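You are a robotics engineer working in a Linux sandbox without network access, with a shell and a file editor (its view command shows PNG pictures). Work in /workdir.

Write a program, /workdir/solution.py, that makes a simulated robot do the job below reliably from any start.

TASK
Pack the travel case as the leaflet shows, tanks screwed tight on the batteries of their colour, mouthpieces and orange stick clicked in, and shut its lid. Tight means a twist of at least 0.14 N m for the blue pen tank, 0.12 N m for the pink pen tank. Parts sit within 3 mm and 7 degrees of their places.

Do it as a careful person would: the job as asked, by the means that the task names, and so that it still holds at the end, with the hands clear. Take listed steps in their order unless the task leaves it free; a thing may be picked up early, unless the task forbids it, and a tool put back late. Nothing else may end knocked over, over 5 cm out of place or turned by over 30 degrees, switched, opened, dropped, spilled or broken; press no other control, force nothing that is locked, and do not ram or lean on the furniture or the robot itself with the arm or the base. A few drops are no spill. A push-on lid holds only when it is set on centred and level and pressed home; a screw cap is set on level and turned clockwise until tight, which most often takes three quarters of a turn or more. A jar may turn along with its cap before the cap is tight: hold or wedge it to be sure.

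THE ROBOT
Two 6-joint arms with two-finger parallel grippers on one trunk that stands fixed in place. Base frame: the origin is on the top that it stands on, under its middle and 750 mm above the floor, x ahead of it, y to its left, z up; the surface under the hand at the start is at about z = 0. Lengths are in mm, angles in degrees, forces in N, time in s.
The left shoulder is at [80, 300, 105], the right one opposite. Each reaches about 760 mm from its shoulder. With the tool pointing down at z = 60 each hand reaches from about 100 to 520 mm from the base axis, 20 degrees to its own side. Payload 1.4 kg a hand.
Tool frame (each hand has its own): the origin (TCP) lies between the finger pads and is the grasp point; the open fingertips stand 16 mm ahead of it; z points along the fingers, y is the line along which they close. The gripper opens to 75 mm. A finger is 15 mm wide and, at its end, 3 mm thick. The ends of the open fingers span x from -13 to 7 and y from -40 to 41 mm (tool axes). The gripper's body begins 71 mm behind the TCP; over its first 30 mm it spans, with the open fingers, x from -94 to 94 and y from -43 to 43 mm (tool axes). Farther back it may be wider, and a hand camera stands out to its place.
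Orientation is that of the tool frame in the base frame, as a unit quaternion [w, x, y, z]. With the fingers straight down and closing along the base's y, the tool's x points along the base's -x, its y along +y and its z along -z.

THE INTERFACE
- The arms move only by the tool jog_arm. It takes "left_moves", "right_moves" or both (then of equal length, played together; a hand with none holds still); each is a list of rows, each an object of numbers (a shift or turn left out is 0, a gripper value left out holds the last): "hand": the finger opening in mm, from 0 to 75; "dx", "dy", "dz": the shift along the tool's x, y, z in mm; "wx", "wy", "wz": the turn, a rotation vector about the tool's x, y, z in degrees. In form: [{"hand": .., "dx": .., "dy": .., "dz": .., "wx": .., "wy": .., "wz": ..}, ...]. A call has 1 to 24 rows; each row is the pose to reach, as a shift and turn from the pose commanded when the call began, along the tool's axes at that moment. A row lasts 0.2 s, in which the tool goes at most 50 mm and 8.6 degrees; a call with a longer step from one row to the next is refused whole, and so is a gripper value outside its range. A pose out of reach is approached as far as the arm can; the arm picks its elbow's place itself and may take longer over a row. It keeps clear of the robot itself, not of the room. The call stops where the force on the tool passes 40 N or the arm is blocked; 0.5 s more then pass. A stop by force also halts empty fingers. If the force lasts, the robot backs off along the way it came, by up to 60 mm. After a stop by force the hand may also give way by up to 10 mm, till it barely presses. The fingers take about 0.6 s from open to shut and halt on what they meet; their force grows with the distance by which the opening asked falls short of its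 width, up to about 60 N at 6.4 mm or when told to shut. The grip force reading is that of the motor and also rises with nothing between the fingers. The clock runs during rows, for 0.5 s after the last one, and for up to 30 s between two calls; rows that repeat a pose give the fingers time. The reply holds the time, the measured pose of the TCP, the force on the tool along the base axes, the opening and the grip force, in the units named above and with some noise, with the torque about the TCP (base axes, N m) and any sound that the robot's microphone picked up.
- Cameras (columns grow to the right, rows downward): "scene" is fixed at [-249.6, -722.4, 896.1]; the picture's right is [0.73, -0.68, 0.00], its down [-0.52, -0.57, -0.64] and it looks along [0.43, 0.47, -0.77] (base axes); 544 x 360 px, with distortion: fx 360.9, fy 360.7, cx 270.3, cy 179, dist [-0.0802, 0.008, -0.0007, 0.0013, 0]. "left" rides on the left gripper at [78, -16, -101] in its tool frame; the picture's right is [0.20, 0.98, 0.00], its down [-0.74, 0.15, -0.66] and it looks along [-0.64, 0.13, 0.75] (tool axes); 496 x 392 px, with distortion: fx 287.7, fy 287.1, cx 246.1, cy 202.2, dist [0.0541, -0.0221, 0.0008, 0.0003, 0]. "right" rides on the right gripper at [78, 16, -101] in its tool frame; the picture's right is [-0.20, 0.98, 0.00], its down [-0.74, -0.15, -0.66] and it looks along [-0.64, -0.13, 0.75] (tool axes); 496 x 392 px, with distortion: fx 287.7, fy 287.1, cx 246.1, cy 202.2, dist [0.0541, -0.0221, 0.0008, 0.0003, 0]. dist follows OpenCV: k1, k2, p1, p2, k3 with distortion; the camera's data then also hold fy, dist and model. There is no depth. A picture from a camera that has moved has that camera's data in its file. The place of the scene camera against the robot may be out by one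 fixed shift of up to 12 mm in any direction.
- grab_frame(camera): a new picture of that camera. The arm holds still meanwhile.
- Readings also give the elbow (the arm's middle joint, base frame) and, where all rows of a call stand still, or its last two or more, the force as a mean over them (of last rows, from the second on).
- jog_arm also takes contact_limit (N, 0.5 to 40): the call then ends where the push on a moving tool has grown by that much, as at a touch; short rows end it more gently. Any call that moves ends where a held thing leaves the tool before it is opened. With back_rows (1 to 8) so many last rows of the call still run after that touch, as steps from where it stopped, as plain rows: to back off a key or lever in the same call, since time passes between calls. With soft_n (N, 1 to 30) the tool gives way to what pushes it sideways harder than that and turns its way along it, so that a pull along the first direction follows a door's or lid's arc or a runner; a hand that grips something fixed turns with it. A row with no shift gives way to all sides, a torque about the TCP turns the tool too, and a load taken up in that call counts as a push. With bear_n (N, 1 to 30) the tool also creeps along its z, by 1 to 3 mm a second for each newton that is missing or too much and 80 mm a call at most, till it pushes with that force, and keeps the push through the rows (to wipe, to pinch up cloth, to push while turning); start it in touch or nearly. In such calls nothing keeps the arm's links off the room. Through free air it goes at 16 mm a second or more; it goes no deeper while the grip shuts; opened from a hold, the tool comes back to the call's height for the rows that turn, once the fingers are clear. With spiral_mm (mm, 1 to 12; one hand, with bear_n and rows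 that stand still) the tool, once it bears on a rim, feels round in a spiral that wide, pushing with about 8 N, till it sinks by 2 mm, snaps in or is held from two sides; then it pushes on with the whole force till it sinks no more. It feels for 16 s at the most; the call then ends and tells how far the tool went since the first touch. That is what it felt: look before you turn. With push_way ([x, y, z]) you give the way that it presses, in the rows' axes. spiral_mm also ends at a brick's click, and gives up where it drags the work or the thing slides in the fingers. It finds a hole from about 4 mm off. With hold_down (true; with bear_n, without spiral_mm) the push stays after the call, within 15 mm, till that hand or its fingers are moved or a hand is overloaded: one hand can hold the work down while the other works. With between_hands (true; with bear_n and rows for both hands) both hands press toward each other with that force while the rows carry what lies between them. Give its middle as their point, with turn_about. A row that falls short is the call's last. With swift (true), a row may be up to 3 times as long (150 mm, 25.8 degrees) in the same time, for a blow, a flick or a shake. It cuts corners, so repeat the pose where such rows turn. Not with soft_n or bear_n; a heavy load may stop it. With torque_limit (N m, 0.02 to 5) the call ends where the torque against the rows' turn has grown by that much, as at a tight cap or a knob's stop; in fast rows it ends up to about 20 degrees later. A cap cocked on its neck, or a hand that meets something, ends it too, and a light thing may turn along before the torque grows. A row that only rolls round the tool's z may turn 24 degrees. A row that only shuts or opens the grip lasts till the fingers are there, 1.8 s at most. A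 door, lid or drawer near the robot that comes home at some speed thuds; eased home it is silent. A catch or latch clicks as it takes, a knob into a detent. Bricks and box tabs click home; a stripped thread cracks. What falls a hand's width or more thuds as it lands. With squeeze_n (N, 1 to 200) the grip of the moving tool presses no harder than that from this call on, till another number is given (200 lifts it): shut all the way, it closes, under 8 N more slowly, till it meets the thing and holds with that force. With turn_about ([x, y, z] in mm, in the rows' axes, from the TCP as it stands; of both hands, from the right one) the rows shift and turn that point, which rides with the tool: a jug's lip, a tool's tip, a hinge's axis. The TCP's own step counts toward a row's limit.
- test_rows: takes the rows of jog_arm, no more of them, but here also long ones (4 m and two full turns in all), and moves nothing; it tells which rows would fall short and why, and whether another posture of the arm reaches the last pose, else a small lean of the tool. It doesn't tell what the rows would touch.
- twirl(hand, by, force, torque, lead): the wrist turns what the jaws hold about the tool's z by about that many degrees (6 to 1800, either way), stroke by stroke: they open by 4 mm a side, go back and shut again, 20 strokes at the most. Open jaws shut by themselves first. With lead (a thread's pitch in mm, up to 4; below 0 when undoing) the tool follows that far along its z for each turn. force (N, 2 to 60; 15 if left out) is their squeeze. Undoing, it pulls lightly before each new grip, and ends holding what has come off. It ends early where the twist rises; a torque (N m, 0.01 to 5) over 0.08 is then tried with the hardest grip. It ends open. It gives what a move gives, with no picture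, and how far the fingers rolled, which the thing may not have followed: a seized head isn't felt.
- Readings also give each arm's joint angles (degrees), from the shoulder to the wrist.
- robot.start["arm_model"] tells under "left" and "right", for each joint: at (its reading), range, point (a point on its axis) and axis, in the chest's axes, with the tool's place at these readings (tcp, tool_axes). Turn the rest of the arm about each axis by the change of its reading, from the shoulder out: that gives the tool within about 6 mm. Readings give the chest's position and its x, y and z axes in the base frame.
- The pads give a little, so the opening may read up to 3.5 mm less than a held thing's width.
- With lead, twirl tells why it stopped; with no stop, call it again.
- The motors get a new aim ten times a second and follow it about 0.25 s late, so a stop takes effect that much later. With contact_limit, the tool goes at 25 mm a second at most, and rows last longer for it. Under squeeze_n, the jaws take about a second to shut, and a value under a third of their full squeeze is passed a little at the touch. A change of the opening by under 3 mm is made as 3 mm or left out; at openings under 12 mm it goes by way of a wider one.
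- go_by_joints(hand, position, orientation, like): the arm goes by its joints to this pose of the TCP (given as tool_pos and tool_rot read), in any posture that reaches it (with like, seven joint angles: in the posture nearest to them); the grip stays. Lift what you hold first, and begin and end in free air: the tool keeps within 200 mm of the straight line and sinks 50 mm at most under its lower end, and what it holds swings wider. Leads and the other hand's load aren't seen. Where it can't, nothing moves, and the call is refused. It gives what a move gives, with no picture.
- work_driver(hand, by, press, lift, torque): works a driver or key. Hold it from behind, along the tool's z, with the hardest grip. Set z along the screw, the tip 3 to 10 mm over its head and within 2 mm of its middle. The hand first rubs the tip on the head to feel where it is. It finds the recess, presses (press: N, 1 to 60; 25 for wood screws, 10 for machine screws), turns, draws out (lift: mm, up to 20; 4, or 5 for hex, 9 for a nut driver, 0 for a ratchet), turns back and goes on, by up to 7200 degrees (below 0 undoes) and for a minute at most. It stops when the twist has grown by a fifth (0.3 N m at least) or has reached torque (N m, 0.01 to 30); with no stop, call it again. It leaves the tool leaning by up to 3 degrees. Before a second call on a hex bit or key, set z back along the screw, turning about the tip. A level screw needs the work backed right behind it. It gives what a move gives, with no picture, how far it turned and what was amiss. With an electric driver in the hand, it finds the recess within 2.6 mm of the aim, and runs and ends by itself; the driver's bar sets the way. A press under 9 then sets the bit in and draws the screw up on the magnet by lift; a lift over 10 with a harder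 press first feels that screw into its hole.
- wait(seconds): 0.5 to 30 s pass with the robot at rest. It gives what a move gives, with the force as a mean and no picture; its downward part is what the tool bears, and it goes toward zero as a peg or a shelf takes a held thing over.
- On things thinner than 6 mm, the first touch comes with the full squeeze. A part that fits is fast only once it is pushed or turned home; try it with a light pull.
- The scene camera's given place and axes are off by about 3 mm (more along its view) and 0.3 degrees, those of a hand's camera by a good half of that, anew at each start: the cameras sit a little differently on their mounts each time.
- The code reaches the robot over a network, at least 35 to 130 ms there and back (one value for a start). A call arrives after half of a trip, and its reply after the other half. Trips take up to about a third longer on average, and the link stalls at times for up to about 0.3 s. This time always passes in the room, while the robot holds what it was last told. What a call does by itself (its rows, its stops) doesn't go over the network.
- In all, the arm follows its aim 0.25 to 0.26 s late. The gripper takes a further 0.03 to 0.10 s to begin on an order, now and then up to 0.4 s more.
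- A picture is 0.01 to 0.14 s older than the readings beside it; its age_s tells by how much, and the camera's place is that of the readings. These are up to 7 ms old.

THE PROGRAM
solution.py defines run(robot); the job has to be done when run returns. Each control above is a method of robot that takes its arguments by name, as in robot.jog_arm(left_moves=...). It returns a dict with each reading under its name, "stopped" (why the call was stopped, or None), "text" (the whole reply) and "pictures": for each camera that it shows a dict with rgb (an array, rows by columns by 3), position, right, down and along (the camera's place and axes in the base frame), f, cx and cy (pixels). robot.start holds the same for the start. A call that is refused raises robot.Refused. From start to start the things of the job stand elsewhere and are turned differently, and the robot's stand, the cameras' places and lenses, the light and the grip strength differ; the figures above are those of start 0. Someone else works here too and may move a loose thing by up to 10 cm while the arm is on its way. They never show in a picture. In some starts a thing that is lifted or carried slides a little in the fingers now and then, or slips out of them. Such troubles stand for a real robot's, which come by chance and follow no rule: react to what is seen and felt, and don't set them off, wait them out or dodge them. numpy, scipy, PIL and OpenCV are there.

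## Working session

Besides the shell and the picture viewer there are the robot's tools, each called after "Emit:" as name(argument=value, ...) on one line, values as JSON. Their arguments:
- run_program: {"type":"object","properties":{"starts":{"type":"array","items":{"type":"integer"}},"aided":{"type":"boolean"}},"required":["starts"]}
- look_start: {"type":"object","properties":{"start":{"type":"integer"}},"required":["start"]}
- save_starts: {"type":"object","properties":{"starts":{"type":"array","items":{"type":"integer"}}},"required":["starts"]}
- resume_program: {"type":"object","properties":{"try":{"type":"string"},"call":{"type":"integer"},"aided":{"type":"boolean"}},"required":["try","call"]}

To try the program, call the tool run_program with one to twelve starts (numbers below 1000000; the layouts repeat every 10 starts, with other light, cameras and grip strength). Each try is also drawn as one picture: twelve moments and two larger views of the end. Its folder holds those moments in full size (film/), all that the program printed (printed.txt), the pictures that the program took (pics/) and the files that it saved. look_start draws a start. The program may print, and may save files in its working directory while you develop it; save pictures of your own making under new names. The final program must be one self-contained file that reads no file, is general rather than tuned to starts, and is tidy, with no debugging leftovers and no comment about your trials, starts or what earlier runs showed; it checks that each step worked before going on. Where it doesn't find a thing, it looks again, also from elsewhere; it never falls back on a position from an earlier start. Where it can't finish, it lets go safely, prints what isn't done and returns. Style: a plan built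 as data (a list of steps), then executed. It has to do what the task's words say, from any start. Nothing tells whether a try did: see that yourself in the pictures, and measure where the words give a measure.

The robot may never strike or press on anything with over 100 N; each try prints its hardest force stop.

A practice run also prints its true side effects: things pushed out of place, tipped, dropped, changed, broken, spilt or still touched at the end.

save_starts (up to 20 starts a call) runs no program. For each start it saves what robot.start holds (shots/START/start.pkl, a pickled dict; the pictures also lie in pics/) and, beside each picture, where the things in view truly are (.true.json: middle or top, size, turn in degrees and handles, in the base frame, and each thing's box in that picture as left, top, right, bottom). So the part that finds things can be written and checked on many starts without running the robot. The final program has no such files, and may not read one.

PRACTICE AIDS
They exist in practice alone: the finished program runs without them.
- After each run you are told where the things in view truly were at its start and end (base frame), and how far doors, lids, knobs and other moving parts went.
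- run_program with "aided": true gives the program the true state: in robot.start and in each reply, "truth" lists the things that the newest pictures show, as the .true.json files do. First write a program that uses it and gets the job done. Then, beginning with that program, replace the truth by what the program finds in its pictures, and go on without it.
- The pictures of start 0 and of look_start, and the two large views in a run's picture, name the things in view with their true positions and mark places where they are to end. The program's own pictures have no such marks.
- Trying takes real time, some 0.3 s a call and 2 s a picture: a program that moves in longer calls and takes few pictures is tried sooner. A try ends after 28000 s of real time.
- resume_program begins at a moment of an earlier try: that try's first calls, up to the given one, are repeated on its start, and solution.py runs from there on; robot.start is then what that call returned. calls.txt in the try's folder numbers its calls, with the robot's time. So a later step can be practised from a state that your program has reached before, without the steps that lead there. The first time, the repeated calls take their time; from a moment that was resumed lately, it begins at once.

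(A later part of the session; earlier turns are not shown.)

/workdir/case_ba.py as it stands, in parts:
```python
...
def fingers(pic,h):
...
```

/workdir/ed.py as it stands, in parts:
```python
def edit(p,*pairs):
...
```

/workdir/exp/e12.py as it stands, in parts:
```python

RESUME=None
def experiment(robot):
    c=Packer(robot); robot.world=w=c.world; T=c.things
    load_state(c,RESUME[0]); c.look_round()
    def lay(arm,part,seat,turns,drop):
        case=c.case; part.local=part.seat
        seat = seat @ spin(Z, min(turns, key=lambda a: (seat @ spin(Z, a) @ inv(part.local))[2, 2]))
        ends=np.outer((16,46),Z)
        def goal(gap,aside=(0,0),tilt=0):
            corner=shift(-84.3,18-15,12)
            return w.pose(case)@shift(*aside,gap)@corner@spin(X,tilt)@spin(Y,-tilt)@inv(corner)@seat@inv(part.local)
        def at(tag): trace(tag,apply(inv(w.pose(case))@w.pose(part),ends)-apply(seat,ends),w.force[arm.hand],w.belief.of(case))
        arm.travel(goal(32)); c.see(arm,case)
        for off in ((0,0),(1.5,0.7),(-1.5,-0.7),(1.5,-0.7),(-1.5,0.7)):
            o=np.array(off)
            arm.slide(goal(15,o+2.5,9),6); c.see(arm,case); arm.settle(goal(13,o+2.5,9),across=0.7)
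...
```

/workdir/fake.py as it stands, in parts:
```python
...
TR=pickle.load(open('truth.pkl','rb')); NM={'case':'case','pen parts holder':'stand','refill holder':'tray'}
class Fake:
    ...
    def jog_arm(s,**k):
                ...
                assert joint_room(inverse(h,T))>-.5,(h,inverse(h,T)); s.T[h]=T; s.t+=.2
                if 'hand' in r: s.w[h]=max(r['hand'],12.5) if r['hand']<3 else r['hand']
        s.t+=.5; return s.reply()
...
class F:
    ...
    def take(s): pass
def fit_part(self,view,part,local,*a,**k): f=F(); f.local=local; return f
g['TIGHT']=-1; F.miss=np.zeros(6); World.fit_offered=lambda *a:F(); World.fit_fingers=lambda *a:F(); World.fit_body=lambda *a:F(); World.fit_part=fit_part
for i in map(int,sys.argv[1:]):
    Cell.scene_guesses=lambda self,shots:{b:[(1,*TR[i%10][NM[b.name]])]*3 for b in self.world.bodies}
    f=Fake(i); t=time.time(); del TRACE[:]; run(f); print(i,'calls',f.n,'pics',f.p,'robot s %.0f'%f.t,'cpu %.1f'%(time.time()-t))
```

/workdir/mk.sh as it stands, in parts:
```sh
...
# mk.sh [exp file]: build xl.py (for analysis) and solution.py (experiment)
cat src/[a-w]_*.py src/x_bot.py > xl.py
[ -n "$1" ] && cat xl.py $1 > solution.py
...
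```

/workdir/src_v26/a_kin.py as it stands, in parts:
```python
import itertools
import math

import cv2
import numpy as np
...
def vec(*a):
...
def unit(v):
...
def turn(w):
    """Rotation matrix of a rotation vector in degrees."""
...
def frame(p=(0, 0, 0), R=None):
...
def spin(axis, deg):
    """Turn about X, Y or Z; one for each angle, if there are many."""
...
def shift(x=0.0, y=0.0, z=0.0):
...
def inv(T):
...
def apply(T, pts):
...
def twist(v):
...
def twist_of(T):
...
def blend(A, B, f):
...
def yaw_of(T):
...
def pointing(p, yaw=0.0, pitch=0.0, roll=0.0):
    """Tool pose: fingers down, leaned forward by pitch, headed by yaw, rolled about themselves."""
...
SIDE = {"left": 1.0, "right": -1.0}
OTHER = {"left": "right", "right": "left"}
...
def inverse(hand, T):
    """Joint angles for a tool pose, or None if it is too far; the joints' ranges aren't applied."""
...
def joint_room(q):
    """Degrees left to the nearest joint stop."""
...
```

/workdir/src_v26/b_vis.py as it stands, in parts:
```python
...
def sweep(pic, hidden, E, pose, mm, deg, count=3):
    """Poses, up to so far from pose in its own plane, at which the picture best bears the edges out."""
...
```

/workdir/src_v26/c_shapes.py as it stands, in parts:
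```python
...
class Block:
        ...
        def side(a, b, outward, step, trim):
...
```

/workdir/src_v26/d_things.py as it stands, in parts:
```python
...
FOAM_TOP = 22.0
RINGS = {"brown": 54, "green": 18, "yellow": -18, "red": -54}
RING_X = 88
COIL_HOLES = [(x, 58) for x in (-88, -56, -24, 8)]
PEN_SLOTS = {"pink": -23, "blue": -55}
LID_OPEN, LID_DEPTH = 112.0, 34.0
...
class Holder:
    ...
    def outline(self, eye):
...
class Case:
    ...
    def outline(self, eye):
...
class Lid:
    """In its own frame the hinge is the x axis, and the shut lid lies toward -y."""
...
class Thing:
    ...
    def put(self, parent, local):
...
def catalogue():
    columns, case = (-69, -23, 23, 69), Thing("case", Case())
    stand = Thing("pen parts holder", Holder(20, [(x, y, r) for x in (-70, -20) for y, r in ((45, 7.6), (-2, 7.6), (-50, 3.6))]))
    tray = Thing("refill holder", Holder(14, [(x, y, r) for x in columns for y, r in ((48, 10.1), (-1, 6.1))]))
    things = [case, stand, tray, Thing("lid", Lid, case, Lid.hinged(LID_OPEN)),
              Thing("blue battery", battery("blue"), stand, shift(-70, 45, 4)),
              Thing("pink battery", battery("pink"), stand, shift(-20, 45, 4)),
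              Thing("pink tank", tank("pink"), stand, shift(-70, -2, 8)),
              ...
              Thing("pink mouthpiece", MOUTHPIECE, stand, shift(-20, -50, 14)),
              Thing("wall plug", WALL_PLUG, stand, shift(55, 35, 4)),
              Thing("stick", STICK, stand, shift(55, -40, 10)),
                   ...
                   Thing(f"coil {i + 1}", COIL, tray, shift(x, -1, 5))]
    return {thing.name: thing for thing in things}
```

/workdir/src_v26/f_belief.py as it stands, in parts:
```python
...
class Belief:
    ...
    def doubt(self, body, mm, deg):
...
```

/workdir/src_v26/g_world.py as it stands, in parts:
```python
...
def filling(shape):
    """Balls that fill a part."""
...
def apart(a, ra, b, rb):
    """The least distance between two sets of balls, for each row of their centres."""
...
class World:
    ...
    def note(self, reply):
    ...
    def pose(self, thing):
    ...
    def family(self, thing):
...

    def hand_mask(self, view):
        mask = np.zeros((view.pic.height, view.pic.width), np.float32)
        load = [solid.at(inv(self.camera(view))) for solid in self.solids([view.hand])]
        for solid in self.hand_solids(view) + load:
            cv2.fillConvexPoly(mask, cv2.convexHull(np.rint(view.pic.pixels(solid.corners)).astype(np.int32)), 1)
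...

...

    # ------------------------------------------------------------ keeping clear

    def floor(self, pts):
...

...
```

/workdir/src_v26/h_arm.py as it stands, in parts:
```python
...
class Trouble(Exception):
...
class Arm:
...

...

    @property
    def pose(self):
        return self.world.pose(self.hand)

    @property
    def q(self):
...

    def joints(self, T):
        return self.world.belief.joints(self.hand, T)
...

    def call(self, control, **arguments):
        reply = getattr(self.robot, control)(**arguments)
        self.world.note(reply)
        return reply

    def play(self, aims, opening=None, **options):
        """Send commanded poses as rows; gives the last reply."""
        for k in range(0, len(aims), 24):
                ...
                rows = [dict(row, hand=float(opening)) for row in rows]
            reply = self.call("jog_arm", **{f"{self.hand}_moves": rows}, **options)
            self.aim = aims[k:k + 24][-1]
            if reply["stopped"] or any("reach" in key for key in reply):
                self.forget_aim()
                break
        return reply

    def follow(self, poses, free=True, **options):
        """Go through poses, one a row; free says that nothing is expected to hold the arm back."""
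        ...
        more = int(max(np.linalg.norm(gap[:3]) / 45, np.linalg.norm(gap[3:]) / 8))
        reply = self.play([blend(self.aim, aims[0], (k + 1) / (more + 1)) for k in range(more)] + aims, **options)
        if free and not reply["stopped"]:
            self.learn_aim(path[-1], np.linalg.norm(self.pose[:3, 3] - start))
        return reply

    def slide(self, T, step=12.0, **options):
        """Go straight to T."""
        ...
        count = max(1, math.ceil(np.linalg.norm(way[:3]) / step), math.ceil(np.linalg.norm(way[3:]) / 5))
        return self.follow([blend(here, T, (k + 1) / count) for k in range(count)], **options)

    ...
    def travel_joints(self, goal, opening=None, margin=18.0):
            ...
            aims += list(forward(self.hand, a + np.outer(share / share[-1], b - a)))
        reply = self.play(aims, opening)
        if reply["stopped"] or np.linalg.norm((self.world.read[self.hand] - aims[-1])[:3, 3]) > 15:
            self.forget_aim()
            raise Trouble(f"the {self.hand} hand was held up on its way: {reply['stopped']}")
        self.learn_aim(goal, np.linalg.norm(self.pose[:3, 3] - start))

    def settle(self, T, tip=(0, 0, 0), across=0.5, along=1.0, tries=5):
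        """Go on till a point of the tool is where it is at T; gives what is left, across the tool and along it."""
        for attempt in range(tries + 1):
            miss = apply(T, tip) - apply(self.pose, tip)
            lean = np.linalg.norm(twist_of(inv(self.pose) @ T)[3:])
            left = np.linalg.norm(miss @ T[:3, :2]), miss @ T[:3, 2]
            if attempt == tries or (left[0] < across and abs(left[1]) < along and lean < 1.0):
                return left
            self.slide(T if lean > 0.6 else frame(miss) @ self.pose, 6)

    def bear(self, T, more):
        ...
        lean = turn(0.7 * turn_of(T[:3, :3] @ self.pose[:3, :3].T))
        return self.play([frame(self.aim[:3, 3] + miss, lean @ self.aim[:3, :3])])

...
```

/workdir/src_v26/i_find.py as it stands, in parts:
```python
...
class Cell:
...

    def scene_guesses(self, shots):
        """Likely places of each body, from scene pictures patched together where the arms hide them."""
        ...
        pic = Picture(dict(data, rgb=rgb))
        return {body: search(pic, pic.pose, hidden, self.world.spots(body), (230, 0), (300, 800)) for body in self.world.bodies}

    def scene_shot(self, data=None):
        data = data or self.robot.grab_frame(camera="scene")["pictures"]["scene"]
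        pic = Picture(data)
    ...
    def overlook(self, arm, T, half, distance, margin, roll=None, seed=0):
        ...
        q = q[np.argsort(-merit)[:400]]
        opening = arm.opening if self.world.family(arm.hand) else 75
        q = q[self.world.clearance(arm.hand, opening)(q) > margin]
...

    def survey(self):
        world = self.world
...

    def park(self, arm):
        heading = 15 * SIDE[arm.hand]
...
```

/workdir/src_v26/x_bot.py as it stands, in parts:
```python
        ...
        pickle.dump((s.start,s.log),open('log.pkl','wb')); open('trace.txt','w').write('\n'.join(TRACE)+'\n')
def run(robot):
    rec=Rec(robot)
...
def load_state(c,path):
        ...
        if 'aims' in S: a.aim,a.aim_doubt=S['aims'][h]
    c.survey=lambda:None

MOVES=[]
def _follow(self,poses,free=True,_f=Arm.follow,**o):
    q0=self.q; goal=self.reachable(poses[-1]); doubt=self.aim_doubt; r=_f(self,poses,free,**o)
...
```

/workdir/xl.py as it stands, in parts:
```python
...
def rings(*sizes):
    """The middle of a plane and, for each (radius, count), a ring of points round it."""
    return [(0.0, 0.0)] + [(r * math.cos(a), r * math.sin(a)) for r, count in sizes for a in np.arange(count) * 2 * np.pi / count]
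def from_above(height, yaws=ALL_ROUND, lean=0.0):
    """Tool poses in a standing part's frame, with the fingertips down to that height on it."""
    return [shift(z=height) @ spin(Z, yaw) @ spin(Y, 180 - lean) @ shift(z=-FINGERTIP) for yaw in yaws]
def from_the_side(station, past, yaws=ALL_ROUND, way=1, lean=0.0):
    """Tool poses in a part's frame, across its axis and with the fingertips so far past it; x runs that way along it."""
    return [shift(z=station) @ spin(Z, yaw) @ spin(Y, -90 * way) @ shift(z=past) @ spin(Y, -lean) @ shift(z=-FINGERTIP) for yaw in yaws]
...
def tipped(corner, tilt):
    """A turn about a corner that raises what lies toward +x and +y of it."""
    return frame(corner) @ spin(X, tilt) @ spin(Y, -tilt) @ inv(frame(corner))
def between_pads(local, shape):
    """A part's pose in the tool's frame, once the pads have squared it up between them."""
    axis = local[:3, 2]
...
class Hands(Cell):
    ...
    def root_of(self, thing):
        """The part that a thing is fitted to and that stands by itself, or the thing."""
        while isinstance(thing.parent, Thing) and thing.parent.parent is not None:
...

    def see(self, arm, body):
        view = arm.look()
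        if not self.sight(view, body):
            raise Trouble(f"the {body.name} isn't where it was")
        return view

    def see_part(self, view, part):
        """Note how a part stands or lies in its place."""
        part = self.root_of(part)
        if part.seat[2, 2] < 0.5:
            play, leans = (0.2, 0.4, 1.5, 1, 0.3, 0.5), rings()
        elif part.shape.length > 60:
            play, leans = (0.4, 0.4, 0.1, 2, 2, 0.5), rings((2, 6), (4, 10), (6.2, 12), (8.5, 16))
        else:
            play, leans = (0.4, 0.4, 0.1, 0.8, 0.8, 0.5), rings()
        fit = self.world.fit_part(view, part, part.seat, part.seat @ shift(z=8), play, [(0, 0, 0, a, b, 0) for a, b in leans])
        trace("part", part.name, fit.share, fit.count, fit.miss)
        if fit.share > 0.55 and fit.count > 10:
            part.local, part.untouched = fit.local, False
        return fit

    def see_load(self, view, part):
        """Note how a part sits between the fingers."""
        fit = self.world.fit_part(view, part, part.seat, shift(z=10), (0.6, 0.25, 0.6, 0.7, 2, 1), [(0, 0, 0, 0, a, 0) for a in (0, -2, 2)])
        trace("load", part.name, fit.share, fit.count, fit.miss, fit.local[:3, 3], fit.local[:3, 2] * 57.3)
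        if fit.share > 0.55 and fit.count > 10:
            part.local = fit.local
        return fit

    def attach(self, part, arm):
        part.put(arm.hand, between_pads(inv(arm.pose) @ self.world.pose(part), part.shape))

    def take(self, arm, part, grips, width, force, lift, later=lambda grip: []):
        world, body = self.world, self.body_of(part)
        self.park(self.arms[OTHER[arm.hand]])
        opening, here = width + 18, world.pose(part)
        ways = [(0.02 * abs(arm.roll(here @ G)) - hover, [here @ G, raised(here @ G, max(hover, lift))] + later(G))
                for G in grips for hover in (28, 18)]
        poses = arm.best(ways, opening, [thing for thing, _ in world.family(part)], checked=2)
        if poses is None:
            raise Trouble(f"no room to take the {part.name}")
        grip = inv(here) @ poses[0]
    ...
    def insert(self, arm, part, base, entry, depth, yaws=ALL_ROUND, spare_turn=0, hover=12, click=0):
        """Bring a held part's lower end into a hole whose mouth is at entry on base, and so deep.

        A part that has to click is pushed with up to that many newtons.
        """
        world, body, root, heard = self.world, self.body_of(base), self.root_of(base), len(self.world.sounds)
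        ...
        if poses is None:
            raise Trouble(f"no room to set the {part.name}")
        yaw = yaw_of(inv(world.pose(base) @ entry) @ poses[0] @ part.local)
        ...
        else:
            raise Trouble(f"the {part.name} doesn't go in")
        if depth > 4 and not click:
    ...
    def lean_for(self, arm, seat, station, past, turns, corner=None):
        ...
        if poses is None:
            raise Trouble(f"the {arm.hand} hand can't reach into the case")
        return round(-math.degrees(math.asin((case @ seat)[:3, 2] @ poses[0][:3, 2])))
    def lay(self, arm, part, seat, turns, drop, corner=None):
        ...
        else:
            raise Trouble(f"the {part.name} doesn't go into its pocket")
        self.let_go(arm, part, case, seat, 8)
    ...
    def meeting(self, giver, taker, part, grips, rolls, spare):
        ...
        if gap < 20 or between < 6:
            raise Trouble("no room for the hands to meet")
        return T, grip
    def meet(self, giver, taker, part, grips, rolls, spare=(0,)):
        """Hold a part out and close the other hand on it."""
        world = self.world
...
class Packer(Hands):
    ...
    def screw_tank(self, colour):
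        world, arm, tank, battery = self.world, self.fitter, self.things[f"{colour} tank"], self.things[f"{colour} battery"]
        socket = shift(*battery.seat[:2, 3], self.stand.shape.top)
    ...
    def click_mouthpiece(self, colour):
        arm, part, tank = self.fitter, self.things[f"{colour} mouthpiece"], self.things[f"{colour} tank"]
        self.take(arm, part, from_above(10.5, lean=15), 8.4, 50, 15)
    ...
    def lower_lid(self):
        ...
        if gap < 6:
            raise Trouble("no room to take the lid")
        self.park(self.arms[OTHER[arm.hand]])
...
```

```bash
cd /workdir && python3 - <<'E'
from ed import *
edit('src/a_kin.py','import itertools\nimport math\n','import itertools\nimport math\nfrom collections import namedtuple\n')
edit('src/d_things.py','''    return {thing.name: thing for thing in things}''','''    things[3].untouched = False
    return {thing.name: thing for thing in things}''')
edit('src/g_world.py','''    def hand_mask(self, view):
        mask = np.zeros((view.pic.height, view.pic.width), np.float32)
        load = [solid.at(inv(self.camera(view))) for solid in self.solids([view.hand])]
''','''    def hand_mask(self, view, loaded=True):
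        mask = np.zeros((view.pic.height, view.pic.width), np.float32)
        load = [solid.at(inv(self.camera(view))) for solid in self.solids([view.hand]) if loaded]
''',
'''    # ------------------------------------------------------------ keeping clear
''','''    def fit_slid(self, view, part):
        """Fit a held part anywhere in the plane between the fingers."""
        pivot = shift(z=10) @ spin(X, 90)
        plane = inv(self.camera(view)) @ self.pose(part.parent) @ pivot
        E = self.outline(view, [(thing, inv(pivot) @ part.local @ T) for thing, T in self.family(part)])(plane)
        starts = sweep(view.pic, self.hand_mask(view, False), E, plane, 9, 15, 5) if len(E) > 10 else [plane]
        return self.fit_part(view, part, part.local, pivot, (4, 4, 0.3, 0.7, 1, 8), [twist_of(inv(plane) @ T) for T in starts])

    # ------------------------------------------------------------ keeping clear
''')
edit('src/h_arm.py','''            if reply["stopped"] or any("reach" in key for key in reply):
                self.forget_aim()
                break
        return reply
''','''            if reply["stopped"]:
                self.forget_aim()
                raise Trouble(f"the {self.hand} arm {reply['stopped']}")
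            if any("reach" in key for key in reply):
                self.forget_aim()
                break
''','"""Send commanded poses as rows; gives the last reply."""','"""Send commanded poses as rows."""',
'''    def call(self, control, **arguments):
        reply = getattr(self.robot, control)(**arguments)
        self.world.note(reply)
        return reply

''','',
'''            reply = self.call("jog_arm", **{f"{self.hand}_moves": rows}, **options)
''','''            reply = self.robot.jog_arm(**{f"{self.hand}_moves": rows}, **options)
            self.world.note(reply)
''',
'def follow(self, poses, free=True, **options):','def follow(self, poses, free=True):',
'''        reply = self.play([blend(self.aim, aims[0], (k + 1) / (more + 1)) for k in range(more)] + aims, **options)
        if free and not reply["stopped"]:
            self.learn_aim(path[-1], np.linalg.norm(self.pose[:3, 3] - start))
        return reply
''','''        self.play([blend(self.aim, aims[0], (k + 1) / (more + 1)) for k in range(more)] + aims)
        if free:
            self.learn_aim(path[-1], np.linalg.norm(self.pose[:3, 3] - start))
''','def slide(self, T, step=12.0, **options):','def slide(self, T, step=12.0, free=True):',
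'return self.follow([blend(here, T, (k + 1) / count) for k in range(count)], **options)','self.follow([blend(here, T, (k + 1) / count) for k in range(count)], free)',
'''        reply = self.play(aims, opening)
        if reply["stopped"] or np.linalg.norm((self.world.read[self.hand] - aims[-1])[:3, 3]) > 15:
            self.forget_aim()
            raise Trouble(f"the {self.hand} hand was held up on its way: {reply['stopped']}")
''','''        self.play(aims, opening)
        if np.linalg.norm((self.world.read[self.hand] - aims[-1])[:3, 3]) > 15:
            self.forget_aim()
            raise Trouble(f"the {self.hand} hand was held up on its way")
''',
'''        """Go on till a point of the tool is where it is at T; gives what is left, across the tool and along it."""
        for attempt in range(tries + 1):
            miss = apply(T, tip) - apply(self.pose, tip)
            lean = np.linalg.norm(twist_of(inv(self.pose) @ T)[3:])
            left = np.linalg.norm(miss @ T[:3, :2]), miss @ T[:3, 2]
            if attempt == tries or (left[0] < across and abs(left[1]) < along and lean < 1.0):
                return left
            self.slide(T if lean > 0.6 else frame(miss) @ self.pose, 6)
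''','''        """Go on till a point of the tool is where it is at T, within so much across the tool and along it."""
        for _ in range(tries):
            miss = apply(T, tip) - apply(self.pose, tip)
            lean = np.linalg.norm(twist_of(inv(self.pose) @ T)[3:])
            if np.linalg.norm(miss @ T[:3, :2]) < across and abs(miss @ T[:3, 2]) < along and lean < 1.0:
                break
            self.slide(T if lean > 0.6 else frame(miss) @ self.pose, 6)
''','tries=5):','tries=7):',
'        return self.play([frame(self.aim[:3, 3] + miss','        self.play([frame(self.aim[:3, 3] + miss',
'''    def joints(self, T):''','''    @property
    def load(self):
        return next((thing for thing in self.world.things.values() if thing.parent == self.hand), None)

    def joints(self, T):''')
edit('src/x_bot.py',"def _follow(self,poses,free=True,_f=Arm.follow,**o):","def _follow(self,poses,free=True,_f=Arm.follow,**o):")
between('src/i_find.py','    def survey(self):','    def park(self, arm):','''    def see(self, arm, body):
        """Look at a body that should be in view, and not far from where it was."""
        view, before = arm.look(), self.world.pose(body)
        if not self.sight(view, body) or np.linalg.norm(twist_of(inv(before) @ self.world.pose(body))) > 12:
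            raise Trouble(f"the {body.name} isn't where it was")
        return view

    def inspect(self, arm, body, distance=300, margin=50, roll=None):
        """Look at a body from above; tells whether it was found."""
        view = self.overlook(arm, self.world.pose(body), (90, 65), distance, margin, roll)
        if arm.load is None:
            self.world.fit_fingers(view)
        return self.sight(view, body)

    def survey(self, bodies):
        """Find bodies with the scene camera, then go round them with each hand that can reach them."""
        world, shots = self.world, [self.scene_shot()]
        for arm in self.arms.values():
            self.lift_blind(arm)
        for heading in (50, -5):
            for arm in self.arms.values():
                self.swing(arm, heading * SIDE[arm.hand])
            shots.append(self.scene_shot())
        guesses = self.scene_guesses(shots, bodies)
        for body in bodies:
            trace("guess", body.name, guesses[body][0], guesses[body][1][0])
            world.belief.put(body, guesses[body][0][1:], 12, 3)
        for body in bodies:
            for _, *place in guesses[body]:
                world.belief.put(body, place, 12, 3)
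                first = self.nearest(place)
                if self.inspect(first, body):
                    break
                self.park(first)
            else:
                raise Trouble(f"the {body.name} wasn't found")
            for arm in (first, self.arms[OTHER[first.hand]]):
                if arm is first or (arm.distance(world.pose(body)[:3, 3]) < 480 and self.inspect(arm, body)):
                    self.inspect(arm, body, 220, 35, 60)
                    self.inspect(arm, body, 220, 25, -60)
                self.park(arm)

    def look_again(self):
        """See that each body that still matters is where it was, or else find it anew."""
        missing = []
        for body in filter(self.world.spots, self.world.bodies):
            arm = self.nearest(self.world.pose(body)[:3, 3])
            if not (self.inspect(arm, body) and self.inspect(arm, body, 220, 35, 60)):
                missing.append(body)
            self.park(arm)
        if missing:
            self.survey(missing)

''')
edit('src/i_find.py','def scene_guesses(self, shots):','def scene_guesses(self, shots, bodies):','(300, 800)) for body in self.world.bodies}','(300, 800)) for body in bodies}',
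'''    def scene_shot(self, data=None):
        data = data or self.robot''','''    def scene_shot(self):
        data = self.robot''',
"opening = arm.opening if self.world.family(arm.hand) else 75","opening = arm.opening if arm.load else 75")
edit('fake.py','lambda self,shots:{b:[(1,*TR[i%10][NM[b.name]])]*3 for b in self.world.bodies}','lambda self,shots,bodies:{b:[(1,*TR[i%10][NM[b.name]])]*3 for b in bodies}')
E
cat > src/j_hands.py <<'E'


# ---------------------------------------------------------------- taking and setting parts

FINGERTIP, TILT = 16.3, 9.0
ALL_ROUND = range(0, 360, 10)
LOST = "lost"

# How a part is taken: tool poses in its frame, its width between the pads, the squeeze, and how far it is lifted out.
Grip = namedtuple("Grip", "poses width force lift")
# Where a part lies in the case; where along it and how far past its axis it is held; its width there; from how far above
# its seat it is let go; and, for a square part, the corner of its pocket that has the least x and y.
Bed = namedtuple("Bed", "seat station past width drop corner")


def rings(*sizes):
    """The middle of a plane and, for each (radius, count), a ring of points round it."""
    return [(0.0, 0.0)] + [(r * math.cos(a), r * math.sin(a)) for r, count in sizes for a in np.arange(count) * 2 * np.pi / count]


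def from_above(height, yaws=ALL_ROUND, lean=0.0):
    """Tool poses in a standing part's frame, with the fingertips down to that height on it."""
    return [shift(z=height) @ spin(Z, yaw) @ spin(Y, 180 - lean) @ shift(z=-FINGERTIP) for yaw in yaws]


def from_the_side(station, past, yaws=ALL_ROUND, way=1, lean=0.0):
    """Tool poses in a part's frame, across its axis and with the fingertips so far past it; x runs that way along it."""
    return [shift(z=station) @ spin(Z, yaw) @ spin(Y, -90 * way) @ shift(z=past) @ spin(Y, -lean) @ shift(z=-FINGERTIP) for yaw in yaws]


def for_laying(bed, lean, way=1):
    """Tool poses in a part's frame with which it can be laid on its bed."""
    return from_the_side(bed.station - way * lean / 6, bed.past, (90, 270) if bed.corner else ALL_ROUND, way, lean)


def raised(T, mm):
    return shift(z=mm) @ T


def tipped(corner, tilt):
    """A turn about a corner that raises what lies toward +x and +y of it."""
    return frame(corner) @ spin(X, tilt) @ spin(Y, -tilt) @ inv(frame(corner))


def between_pads(local, shape):
    """A part's pose in the tool's frame, once the pads have squared it up between them."""
    axis = local[:3, 2]
    if isinstance(shape, Round):
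        face = unit(Y - axis[1] * axis)
    else:
        face = max((sign * local[:3, k] for k in (0, 1) for sign in (-1, 1)), key=lambda v: v[1])
    pivot = local[:3, 3] + axis * ((10 * Z - local[:3, 3]) @ axis)
    return frame(pivot * vec(1, 0, 1), turn(np.degrees(np.cross(face, Y)))) @ frame(-pivot) @ local


def trusted(fit):
    return fit.share > 0.55 and fit.count > 10


class Hands(Cell):
    def body_of(self, thing):
        while isinstance(thing.parent, Thing):
            thing = thing.parent
        return thing

    def root_of(self, thing):
        """The part that a thing is fitted to and that stands by itself, or the thing."""
        while isinstance(thing.parent, Thing) and thing.parent.parent is not None:
            thing = thing.parent
        return thing

    def ends_of(self, part):
        """The two ends of a part with all that is fitted to it, in its frame."""
        return np.outer((0, max(T[2, 3] + thing.shape.length for thing, T in self.world.family(part))), Z)

    # ------------------------------------------------------------ seeing parts

    def see_part(self, view, part):
        """Note how a part stands or lies in its place."""
        part = self.root_of(part)
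        if part.seat[2, 2] < 0.5:
            play, leans = (0.2, 0.4, 1.5, 1, 0.3, 0.5), rings()
        elif part.shape.length > 60:
            play, leans = (0.4, 0.4, 0.1, 2, 2, 0.5), rings((2, 6), (4, 10), (6.2, 12), (8.5, 16))
        else:
            play, leans = (0.4, 0.4, 0.1, 0.8, 0.8, 0.5), rings()
        fit = self.world.fit_part(view, part, part.seat, part.seat @ shift(z=8), play, [(0, 0, 0, a, b, 0) for a, b in leans])
        trace("part", part.name, fit.share, fit.count, fit.miss)
        if trusted(fit):
            part.local, part.untouched = fit.local, False

    def see_load(self, view, part):
        """Note how a part sits between the fingers, where it may have slid; tells whether it was seen."""
        tries = [(0, 0, 0, 0, a, 0) for a in (0, -2, 2)]
        fit = self.world.fit_part(view, part, part.seat, shift(z=10), (0.6, 0.25, 0.6, 0.7, 2, 1), tries)
        if fit.share < 0.72:
            slid = self.world.fit_slid(view, part)
            trace("slid?", part.name, fit.share, fit.count, slid.share, slid.count, slid.miss)
            if slid.share > 0.7 and slid.count > 1.15 * fit.count + 4:
                part.seat, fit = slid.local, slid
        trace("load", part.name, fit.share, fit.count, fit.miss, fit.local[:3, 3], fit.local[:3, 2] * 57.3)
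        if trusted(fit):
            part.local = fit.local
        return trusted(fit)

    def check_place(self, arm, part):
        """See that a part that was let go has come to rest in its place; if it seems not to, look from elsewhere."""
        world, body, seen = self.world, part.parent, None
        middle = self.ends_of(part).mean(0)
        pivot = frame(apply(part.seat, middle))
        tries = [(0, 0, z, 0, 0, 0) for z in (0, 3, 6)] + [(0, 0, 4, 0, a, 0) for a in (-4, 4)]
        for roll in (None, 40, -40):
            view = self.see(arm, body) if roll is None else self.overlook(arm, world.pose(body) @ pivot, (25, 25), 190, 20, roll)
            if roll is None or self.sight(view, body):
                fit = world.fit_part(view, part, part.seat, pivot, (1, 0.6, 3, 2, 2, 0.7), tries)
                trace("placed", part.name, fit.share, fit.count, fit.miss)
                if trusted(fit):
                    if np.linalg.norm(fit.miss[:3]) < 2.8 and np.linalg.norm(fit.miss[3:]) < 6:
                        return
                    seen = fit.local
        if seen is not None:
            part.put(body, seen)
        raise Trouble(f"the {part.name} isn't in its place")

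    # ------------------------------------------------------------ one hand

    def close_on(self, arm, part, width, force):
        """Shut the fingers on a part, and see by their opening that they have it."""
        got = arm.grip(0, force)
        trace("grip", part.name, got)
        if not -3 < got - width < 5:
            raise Trouble(f"the {arm.hand} hand missed the {part.name}")

    def attach(self, part, arm):
        part.put(arm.hand, between_pads(inv(arm.pose) @ self.world.pose(part), part.shape))

    def take(self, arm, part, grip, later=lambda pose: []):
        """Get a part into a hand, unless it is there; later gives, for a way to hold it, poses that must be in reach too."""
        world, other = self.world, self.arms[OTHER[arm.hand]]
        if part.parent == LOST:
            raise Trouble(f"the {part.name} has fallen")
        if part.parent == other.hand:
            self.hand_over(other, arm, part, grip)
        if part.parent == arm.hand:
            return
        self.park(other)
        body, opening, here = self.body_of(part), grip.width + 18, world.pose(part)
        ways = [(0.02 * abs(arm.roll(here @ G)) - hover, [here @ G, raised(here @ G, max(hover, grip.lift))] + later(G))
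                for G in grip.poses for hover in (28, 18)]
        poses = arm.best(ways, opening, [thing for thing, _ in world.family(part)], checked=2)
        if poses is None:
            raise Trouble(f"no room to take the {part.name}")
        hold = inv(here) @ poses[0]
        arm.travel(poses[1], opening)
        self.see_part(self.see(arm, body), part)
        arm.slide(world.pose(part) @ hold, 8)
        self.see_part(self.see(arm, body), part)
        arm.settle(world.pose(part) @ hold, across=0.6)
        self.close_on(arm, part, grip.width, grip.force)
        world.belief.doubt(body, 0.3, 0.2)
        self.see(arm, body)
        self.attach(part, arm)
        world.belief.doubt(body, 0.3, 0.2)
        arm.slide(raised(arm.pose, grip.lift), 5)
        self.see_load(arm.look(), part)

    def insert(self, arm, part, base, entry, depth, yaws=ALL_ROUND, spare_turn=0, hover=12, click=0):
        """Bring a held part's lower end into a hole whose mouth is at entry on base, and so deep.

        A part that has to click is pushed with up to that many newtons.
        """
        world, body, root, heard = self.world, self.body_of(base), self.root_of(base), len(self.world.sounds)

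        def goal(gap, yaw, aside=(0, 0)):
            return world.pose(base) @ entry @ shift(*aside, gap) @ spin(Z, yaw) @ inv(part.local)

        def sunk():
            p = (inv(world.pose(base) @ entry) @ world.pose(part))[:3, 3]
            trace("sunk", p, world.force[arm.hand])
            return -p[2]

        def look():
            view = self.see(arm, body)
            if base is not body:
                self.see_part(view, base)
            return view

        def clicks(aside):
            arm.slide(goal(-2, yaw, aside), 2, free=False)
            upright = world.pose(body) @ root.seat @ inv(world.pose(root)) @ goal(0, yaw)
            for _ in range(click // 2 + 4):
                deep, force = sunk(), world.force[arm.hand][2]
                inside = deep - force / 10 > 1.5
                if "snap" in " ".join(world.sounds[heard:]) or deep > depth + 1.5 or force > (click if inside else 11):
                    break
                arm.bear(upright if inside else goal(0, yaw, aside), 2.5)
            arm.ease()
            return "snap" in " ".join(world.sounds[heard:])

        def sinks(aside):
            arm.slide(goal(-min(depth, 4) - 1.5, yaw, aside), 2, free=False)
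            for _ in range(2):
                if 2 < sunk() < depth - 2:
                    arm.slide(raised(arm.pose, sunk() - depth - 1), 3, free=False)
            return sunk() > max(depth / 2, depth - 3)

        ways = [(0.02 * abs(arm.roll(goal(0, yaw - spare_turn / 2))),
                 [goal(hover, yaw)] + [goal(-depth, yaw - turned) for turned in range(0, spare_turn + 1, 30)]) for yaw in yaws]
        poses = arm.best(ways, arm.opening + 8, [] if base is body else [base], loaded=False)
        if poses is None:
            raise Trouble(f"no room to set the {part.name}")
        yaw = yaw_of(inv(world.pose(base) @ entry) @ poses[0] @ part.local)
        arm.travel(goal(hover, yaw))
        self.see_load(look(), part)
        for attempt, aside in enumerate(2 * rings() + 2 * rings((0.7, 5)) + rings((1.4, 7))):
            arm.slide(goal(3, yaw, aside), 6, free=attempt == 0)
            if attempt % 3 == 2:
                self.see_load(look(), part)
            elif attempt < 2 or click:
                look()
            arm.settle(goal(2.5, yaw, aside), part.local[:3, 3], across=0.45)
            trace("ready")
            if clicks(aside) if click else sinks(aside):
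                return
        raise Trouble(f"the {part.name} doesn't go in")

    def let_go(self, arm, part, parent, local, wider=10, rise=25):
        arm.ease()
        arm.grip(arm.opening + wider)
        part.put(parent, local)
        arm.slide(raised(arm.pose, rise), 8)

    def lean_for(self, arm, bed):
        """How a hand has to lean along a part to lay it on its bed."""
        ways, case = [], self.world.pose(self.things["case"])
        for lean in (0, 8, 16, 24, -10):
            T = min((bed.seat @ G for G in for_laying(bed, lean)), key=lambda T: T[2, 2])
            dipped = tipped(bed.corner, TILT) @ T if bed.corner else T
            ways.append((abs(lean - 4) / 8, [case @ raised(T, 45), case @ raised(dipped, 20), case @ raised(dipped, 6), case @ T]))
        poses = arm.best(ways, 30, loaded=False, checked=2)
        if poses is None:
            raise Trouble(f"the {arm.hand} hand can't reach into the case")
        return round(-math.degrees(math.asin((case @ bed.seat)[:3, 2] @ poses[0][:3, 2])))

    def lay(self, arm, part, bed):
        """Lower a part that is held level onto its bed, turned about itself to suit the hand.

        A square part goes in by a corner, which is first dipped in and slid into the pocket's.
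        """
        world, case, ends, drop = self.world, self.things["case"], self.ends_of(part), bed.drop
        seat = min((bed.seat @ spin(Z, a) for a in range(0, 360, 180 if bed.corner else 2)), key=lambda T: (T @ inv(part.local))[2, 2])
        clear = FOAM_TOP + part.shape.thickness / 2 - seat[2, 3]

        def goal(gap, aside=(0, 0), tilt=0):
            return world.pose(case) @ shift(*aside, gap) @ tipped(bed.corner or 0 * Z, tilt) @ seat @ inv(part.local)

        def heights():
            off = apply(inv(world.pose(case)) @ world.pose(part), ends) - apply(seat, ends)
            trace("at", off, world.force[arm.hand])
            return off[:, 2]

        tilt, shove = (TILT, 2.5) if bed.corner else (0, 0)
        arm.travel(goal(clear + 22))
        self.see_load(self.see(arm, case), part)
        for aside in np.array([(0, 0), (0, 0), (1, 0), (-1, 0), (0, 1), (0, -1), (2, 0), (-2, 0)]):
            arm.slide(goal(clear + 4, aside + shove, tilt), 6)
            self.see_load(self.see(arm, case), part)
            arm.settle(goal(clear + 2, aside + shove, tilt), across=0.5)
            trace("ready")
            if bed.corner:
                arm.slide(goal(clear - 3.5, aside + shove, tilt), 2, free=False)
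                arm.slide(goal(clear - 3.5, aside - shove, tilt), 2, free=False)
            arm.follow([goal(clear - 4 + f * (drop + 2.5 - clear), aside - shove * (1 - 0.8 * f), tilt * max(1 - 1.5 * f, 0))
                        for f in np.linspace(0, 1, 8)], free=False)
            for _ in range(2):
                if heights().mean() > drop + 1.5:
                    arm.bear(goal(drop, aside), 2.5)
            self.see_load(self.see(arm, case), part)
            if heights().mean() < drop + 2.5 and heights().max() < drop + 4.5:
                self.let_go(arm, part, case, seat, 8)
                return
        raise Trouble(f"the {part.name} doesn't go into its pocket")

    # ------------------------------------------------------------ two hands

    def meeting(self, giver, taker, part, holds, rolls, spare):
        """Where to hold a part out, and which of the taker's holds suits.

        One hand has the part by its end, at one of the wrist's rolls and with room to roll on; the other comes from the side.
        """
        world, own = self.world, inv(part.local)
        endwise, sidewise = (giver, taker) if abs(own[2, 2]) > 0.8 else (taker, giver)
        pairs = [{giver: own, taker: hold} for hold in holds]
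        clear = {arm: world.clearance(arm.hand, 50, partner=False) for arm in (giver, taker)}
        s, ranked = SIDE[endwise.hand], []
        for x, y, z, pitch, roll in itertools.product((260, 300, 340), (-40, 0, 40), (250, 290, 330), (45, 60), rolls):
            T = pointing((x, s * y, z), -50 * s, pitch, roll) @ shift(z=-60)
            joints = {endwise: [endwise.joints(T @ spin(Z, more)) for more in spare]}
            if min(map(joint_room, joints[endwise])) < 5:
                continue
            pair = max(pairs, key=lambda pair: joint_room(inverse(sidewise.hand, T @ inv(pair[endwise]) @ pair[sidewise])))
            at = T @ inv(pair[endwise])
            joints[sidewise] = [sidewise.joints(at @ pair[sidewise])]
            joints[taker].append(taker.joints(at @ pair[taker] @ shift(z=-45)))
            room = min(map(joint_room, joints[giver] + joints[taker]))
            if room > 5:
                gap = min(clear[arm](np.array(joints[arm])).min() for arm in joints)
                held = world.balls(giver.hand, np.array(joints[giver]), 26, loaded=False)
                between = min(apart(*world.balls(taker.hand, q, 50), *held).min() for q in joints[taker])
                ranked.append((min(room, 15) + min(gap, 40) + 2 * min(between, 25), gap, between, at @ own, pair[taker]))
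        _, gap, between, T, hold = max(ranked, key=lambda entry: entry[0], default=(0, 0, 0, None, None))
        trace("meet", gap, between, len(ranked))
        if gap < 20 or between < 6:
            raise Trouble("no room for the hands to meet")
        return T, hold

    def meet(self, giver, taker, part, grip, rolls, spare=(0,)):
        """Hold a part out and close the other hand on it."""
        world = self.world
        self.park(taker)
        T, hold = self.meeting(giver, taker, part, grip.poses, rolls, spare)
        giver.travel(T)
        self.see_load(giver.look(), part)
        taker.travel(world.pose(part) @ hold @ shift(z=-45), 50)
        for back in (45, 25, 0):
            taker.settle(world.pose(part) @ hold @ shift(z=-back), across=2, along=2)
            fit = world.fit_offered(taker.look(), part)
            trace("offered", fit.share, fit.count, fit.miss)
            if fit.share < 0.4:
                raise Trouble(f"the {part.name} isn't seen in the {giver.hand} hand")
            fit.take()
        taker.settle(world.pose(part) @ hold, across=0.7, along=0.7)
        self.close_on(taker, part, grip.width, grip.force)
        self.attach(part, taker)

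    def hand_over(self, giver, taker, part, grip):
        self.meet(giver, taker, part, grip, range(-90, 91, 15 if isinstance(part.shape, Block) else 60))
        self.withdraw(giver)
        self.see_load(taker.look(), part)

    def withdraw(self, arm):
        """Open a hand, draw it back along its fingers and take it out of the way."""
        arm.grip(min(arm.opening + 20, 75))
        arm.slide(arm.pose @ shift(z=-50))
        self.park(arm)

    # ------------------------------------------------------------ after trouble

    def get_clear(self):
        """Note what has fallen, and bring both hands out from among the things, an empty one first."""
        for arm in self.arms.values():
            arm.ease()
            if arm.load and arm.opening < 3:
                arm.load.put(LOST, None)
        for arm in sorted(self.arms.values(), key=lambda arm: arm.load is not None):
            if arm.load is None:
                arm.grip(min(arm.opening + 14, 75))
            if self.world.clearance(arm.hand, arm.opening)(arm.q)[0] < 15:
                ways = [raised(arm.pose, mm) if arm.load else arm.pose @ shift(z=-mm) for mm in (45, 30, 15)]
                arm.slide(next((T for T in ways if joint_room(arm.joints(T)) > 0), arm.pose), 6)
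            self.park(arm)

    def put_down(self, arm):
        """Set what a hand holds on the bare table beside one of the bodies."""
        world, part = self.world, arm.load
        height = max((apply(T, ball[:3])[2] for thing, T in world.family(arm.hand) for ball in filling(thing.shape)), default=0)
        height = max(height + (0 if abs(part.local[2, 2]) > 0.8 else part.shape.thickness / 2), FINGERTIP + 1)
        ways = []
        for body, a, b, roll in itertools.product(world.bodies, (-1, 0, 1), (-1, 0, 1), (-90, -45, 0, 45, 90)):
            p = apply(world.pose(body), (a * (body.shape.ground[0] + 35), b * (body.shape.ground[1] + 35), height))
            T = pointing(p, arm.heading(p), 0, roll)
            ways.append((arm.distance(p) / 100, [raised(T, 20), raised(T, 45), T]))
        poses = arm.best(ways, arm.opening + 10, least=8, checked=2)
        if poses is None:
            raise Trouble(f"no room to put the {part.name} down")
        arm.travel(poses[1])
        arm.slide(poses[2], 3, free=False)
        self.let_go(arm, part, LOST, None, rise=45)
        self.park(arm)
E
cat > src/k_job.py <<'E'


# ---------------------------------------------------------------- the steps of the job

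TANK_ON_BATTERY, STICK_ON_PLUG = 70.0, 36.9
TIGHT = 0.14

BY_TANK = Grip(from_above(21), 13.8, 40, 20)
BY_MOUTHPIECE = Grip(from_above(10.5, lean=15), 8.4, 50, 15)
BY_STICK = Grip(from_above(22, (0, 180)), 9.6, 50, 20)
BY_COIL = Grip(from_above(15), 10.7, 30, 22)
BY_CAP = Grip(from_above(32), 14.4, 30, 22)
PEN_BY_TANK = Grip(from_above(TANK_ON_BATTERY + 21), 13.8, 40, 20)
PEN_BY_BATTERY = Grip(from_the_side(45, 17), 13.5, 200, 0)
PLUG_BY_STICK = Grip(from_above(STICK_ON_PLUG + 22, (0, 180)), 9.6, 50, 25)


def lying(x, y, z):
    return shift(x, y, z) @ spin(Y, 90)


PEN_BEDS = {colour: Bed(lying(-99.75, y, 19.7), 48, 5.5, 13.5, 0, None) for colour, y in PEN_SLOTS.items()}
CAR_PLUG_BED = Bed(lying(0.3, 18, 22), 24, 2.5, 19.8, 3.5, None)
WALL_PLUG_BED = Bed(lying(-100, 18, 23) @ spin(Z, 90), 31, -1.7, 30, 2.5, (-84.3, 3, 12))


class Packer(Hands):
    """The fitter is the arm at the holder of the pen parts; the packer is the other one.

    Each step goes by where its part is just now, so that it can be begun again after trouble.
    """

    def __init__(self, robot):
        super().__init__(robot)
        self.case, self.stand, self.lid = (self.things[name] for name in ("case", "pen parts holder", "lid"))
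        self.fitter = self.packer = None

    def look_round(self):
        self.survey(self.world.bodies)
        self.fitter = self.nearest(self.world.pose(self.stand)[:3, 3])
        self.packer = self.arms[OTHER[self.fitter.hand]]

    def start_tank(self, colour):
        """Set a tank on its battery, turn it till the thread has caught, and see that the battery comes up with it."""
        world, arm, tank, battery = self.world, self.fitter, self.things[f"{colour} tank"], self.things[f"{colour} battery"]
        self.take(arm, tank, BY_TANK)
        self.insert(arm, tank, battery, shift(z=74), 2.7, spare_turn=180)
        seat = world.pose(battery) @ shift(z=68)
        yaw = yaw_of(inv(seat) @ world.pose(tank))
        arm.follow([seat @ spin(Z, yaw - a) @ inv(tank.local) for a in np.linspace(7.5, 180, 24)], free=False)
        arm.ease()
        arm.slide(raised(arm.pose, 32), 5)
        view, hold, socket = self.see(arm, self.stand), tank.local, battery.seat
        left = world.fit_part(view, battery, battery.local, socket, (0.4, 0.4, 0.1, 2, 2, 0.5))
        caught = shift(z=TANK_ON_BATTERY + 1.3)
        battery.put(arm.hand, hold @ inv(caught))
        came = world.fit_part(view, battery, battery.local, shift(z=10), (0.6, 0.25, 0.6, 0.7, 2, 1))
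        trace("caught", came.share, came.count, left.share, left.count)
        if came.share < left.share:
            battery.put(self.stand, socket)
            raise Trouble("the thread didn't catch")
        tank.put(battery, caught)
        self.see_load(view, battery)

    def tighten_tank(self, colour):
        """Turn the tank stroke by stroke while the other hand holds the battery, till it slips there at a good twist."""
        world, arm, tank, battery = self.world, self.fitter, self.things[f"{colour} tank"], self.things[f"{colour} battery"]
        self.take(arm, battery, PEN_BY_TANK)
        self.meet(arm, self.packer, battery, PEN_BY_BATTERY, (0,), (-100, -50, 0, 50, 100))
        yaw, angle, surplus = yaw_of(inv(world.pose(battery)) @ arm.pose), 0, 0.0

        def rolled(angle):
            return world.pose(battery) @ shift(z=TANK_ON_BATTERY) @ from_above(21, [yaw])[0] @ spin(Z, angle) @ shift(3)

        def grip_anew(start, end, force):
            arm.grip(28)
            self.see_load(arm.look(), battery)
            arm.follow([rolled(a) for a in np.linspace(start, end, 2 + abs(end - start) // 8)])
            arm.settle(rolled(end), across=1.2, along=1.5, tries=2)
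            self.close_on(arm, tank, BY_TANK.width, force)

        def roll_on(end):
            """Gives the twist, as the mean of what the two wrists feel."""
            arm.follow([rolled(end - a) for a in (33, 26, 19, 12, 6, 0, 0, 0)], free=False)
            return (world.torque[arm.hand] - world.torque[self.packer.hand]) @ world.pose(battery)[:3, 2] / 2

        for segment in range(50):
            if segment % 5 == 0:
                grip_anew(angle, -100, 48)
            angle = 40 * (segment % 5) - 60
            twisted = roll_on(angle)
            trace("twist", twisted)
            surplus += max(twisted - TIGHT, 0)
            if surplus > 0.14:
                break
        else:
            raise Trouble(f"the {colour} tank doesn't come tight")
        tank.put(battery, shift(z=TANK_ON_BATTERY))
        grip_anew(angle, 0, BY_TANK.force)
        self.attach(battery, arm)
        self.withdraw(self.packer)
        self.see_load(arm.look(), battery)

    def stand_pen(self, colour):
        self.set_upright(self.fitter, self.things[f"{colour} battery"], PEN_BY_TANK, self.stand, BATTERY_SOCKETS[colour], 16)

    def pack_upright(self, name, grip, hole, depth):
        self.set_upright(self.packer, self.things[name], grip, self.case, hole, depth)

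    def set_upright(self, arm, part, grip, body, hole, depth):
        self.take(arm, part, grip)
        self.insert(arm, part, body, shift(*hole, body.shape.top), depth)
        self.let_go(arm, part, body, shift(*hole, body.shape.top - depth), rise=28)
        self.check_place(arm, part)

    def click_mouthpiece(self, colour):
        arm, part, tank = self.fitter, self.things[f"{colour} mouthpiece"], self.things[f"{colour} tank"]
        self.take(arm, part, BY_MOUTHPIECE)
        self.insert(arm, part, tank, shift(z=45), 6, hover=10, click=18)
        self.let_go(arm, part, tank, shift(z=39), rise=14)

    def click_stick(self):
        """The stick is keyed: it goes in facing as it and the plug stand in their holder."""
        arm, stick, plug = self.fitter, self.things["stick"], self.things["wall plug"]
        self.take(arm, stick, BY_STICK, lambda hold: [self.world.pose(plug) @ shift(z=50) @ hold])
        self.insert(arm, stick, plug, shift(z=46), 9, (0,), click=28)
        self.let_go(arm, stick, plug, shift(z=STICK_ON_PLUG))

    def pack_lying(self, name, bed, standing=None):
        """Lay a part on its bed. One that stands is taken by the fitter, with that grip, and handed over."""
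        world, arm, part = self.world, self.packer, self.things[name]
        if part.parent in (self.stand, self.fitter.hand):
            self.take(self.fitter, part, standing)
            self.hand_over(self.fitter, arm, part, Grip(for_laying(bed, self.lean_for(arm, bed)), bed.width, 200, 0))
        elif isinstance(part.parent, Thing):
            holds = [G for way in (-1, 1) for lean in (0, 16) for G in for_laying(bed, lean, way)
                     if (part.local @ G)[2, 2] < 0 and abs((part.local @ G)[2, 1]) < 0.09]
            self.take(arm, part, Grip(holds, bed.width, 30, 25), lambda hold: [world.pose(self.case) @ raised(bed.seat, 3) @ hold])
        if part.parent != arm.hand:
            raise Trouble(f"the {name} has fallen")
        self.lay(arm, part, bed)
        self.check_place(arm, part)

    def see_lid(self):
        """Look at the lid from above; gives its angle."""
        world = self.world
        self.lid.local = Lid.hinged(75)
        view = self.overlook(self.packer, world.pose(self.case), (110, 80), 300, 35)
        fits = {a: world.fit_part(view, self.lid, Lid.hinged(a), Lid.hinged(a), (1, 1, 1, 1.5, 0.5, 0.5), reaches=(5, 3, 2))
                for a in range(0, 113, 4)}
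        angle = max(fits, key=lambda a: fits[a].share * fits[a].count)
        trace("lid seen", angle, fits[angle].share, fits[angle].count, fits[angle].miss)
        self.park(self.packer)
        if not trusted(fits[angle]):
            raise Trouble("the lid isn't seen")
        self.lid.local = Lid.hinged(angle - fits[angle].miss[3])
        return angle - fits[angle].miss[3]

    def lower_lid(self, start):
        """Take the lid's side wall loosely between the fingers, bring it down till it lies on one of them, and draw that out."""
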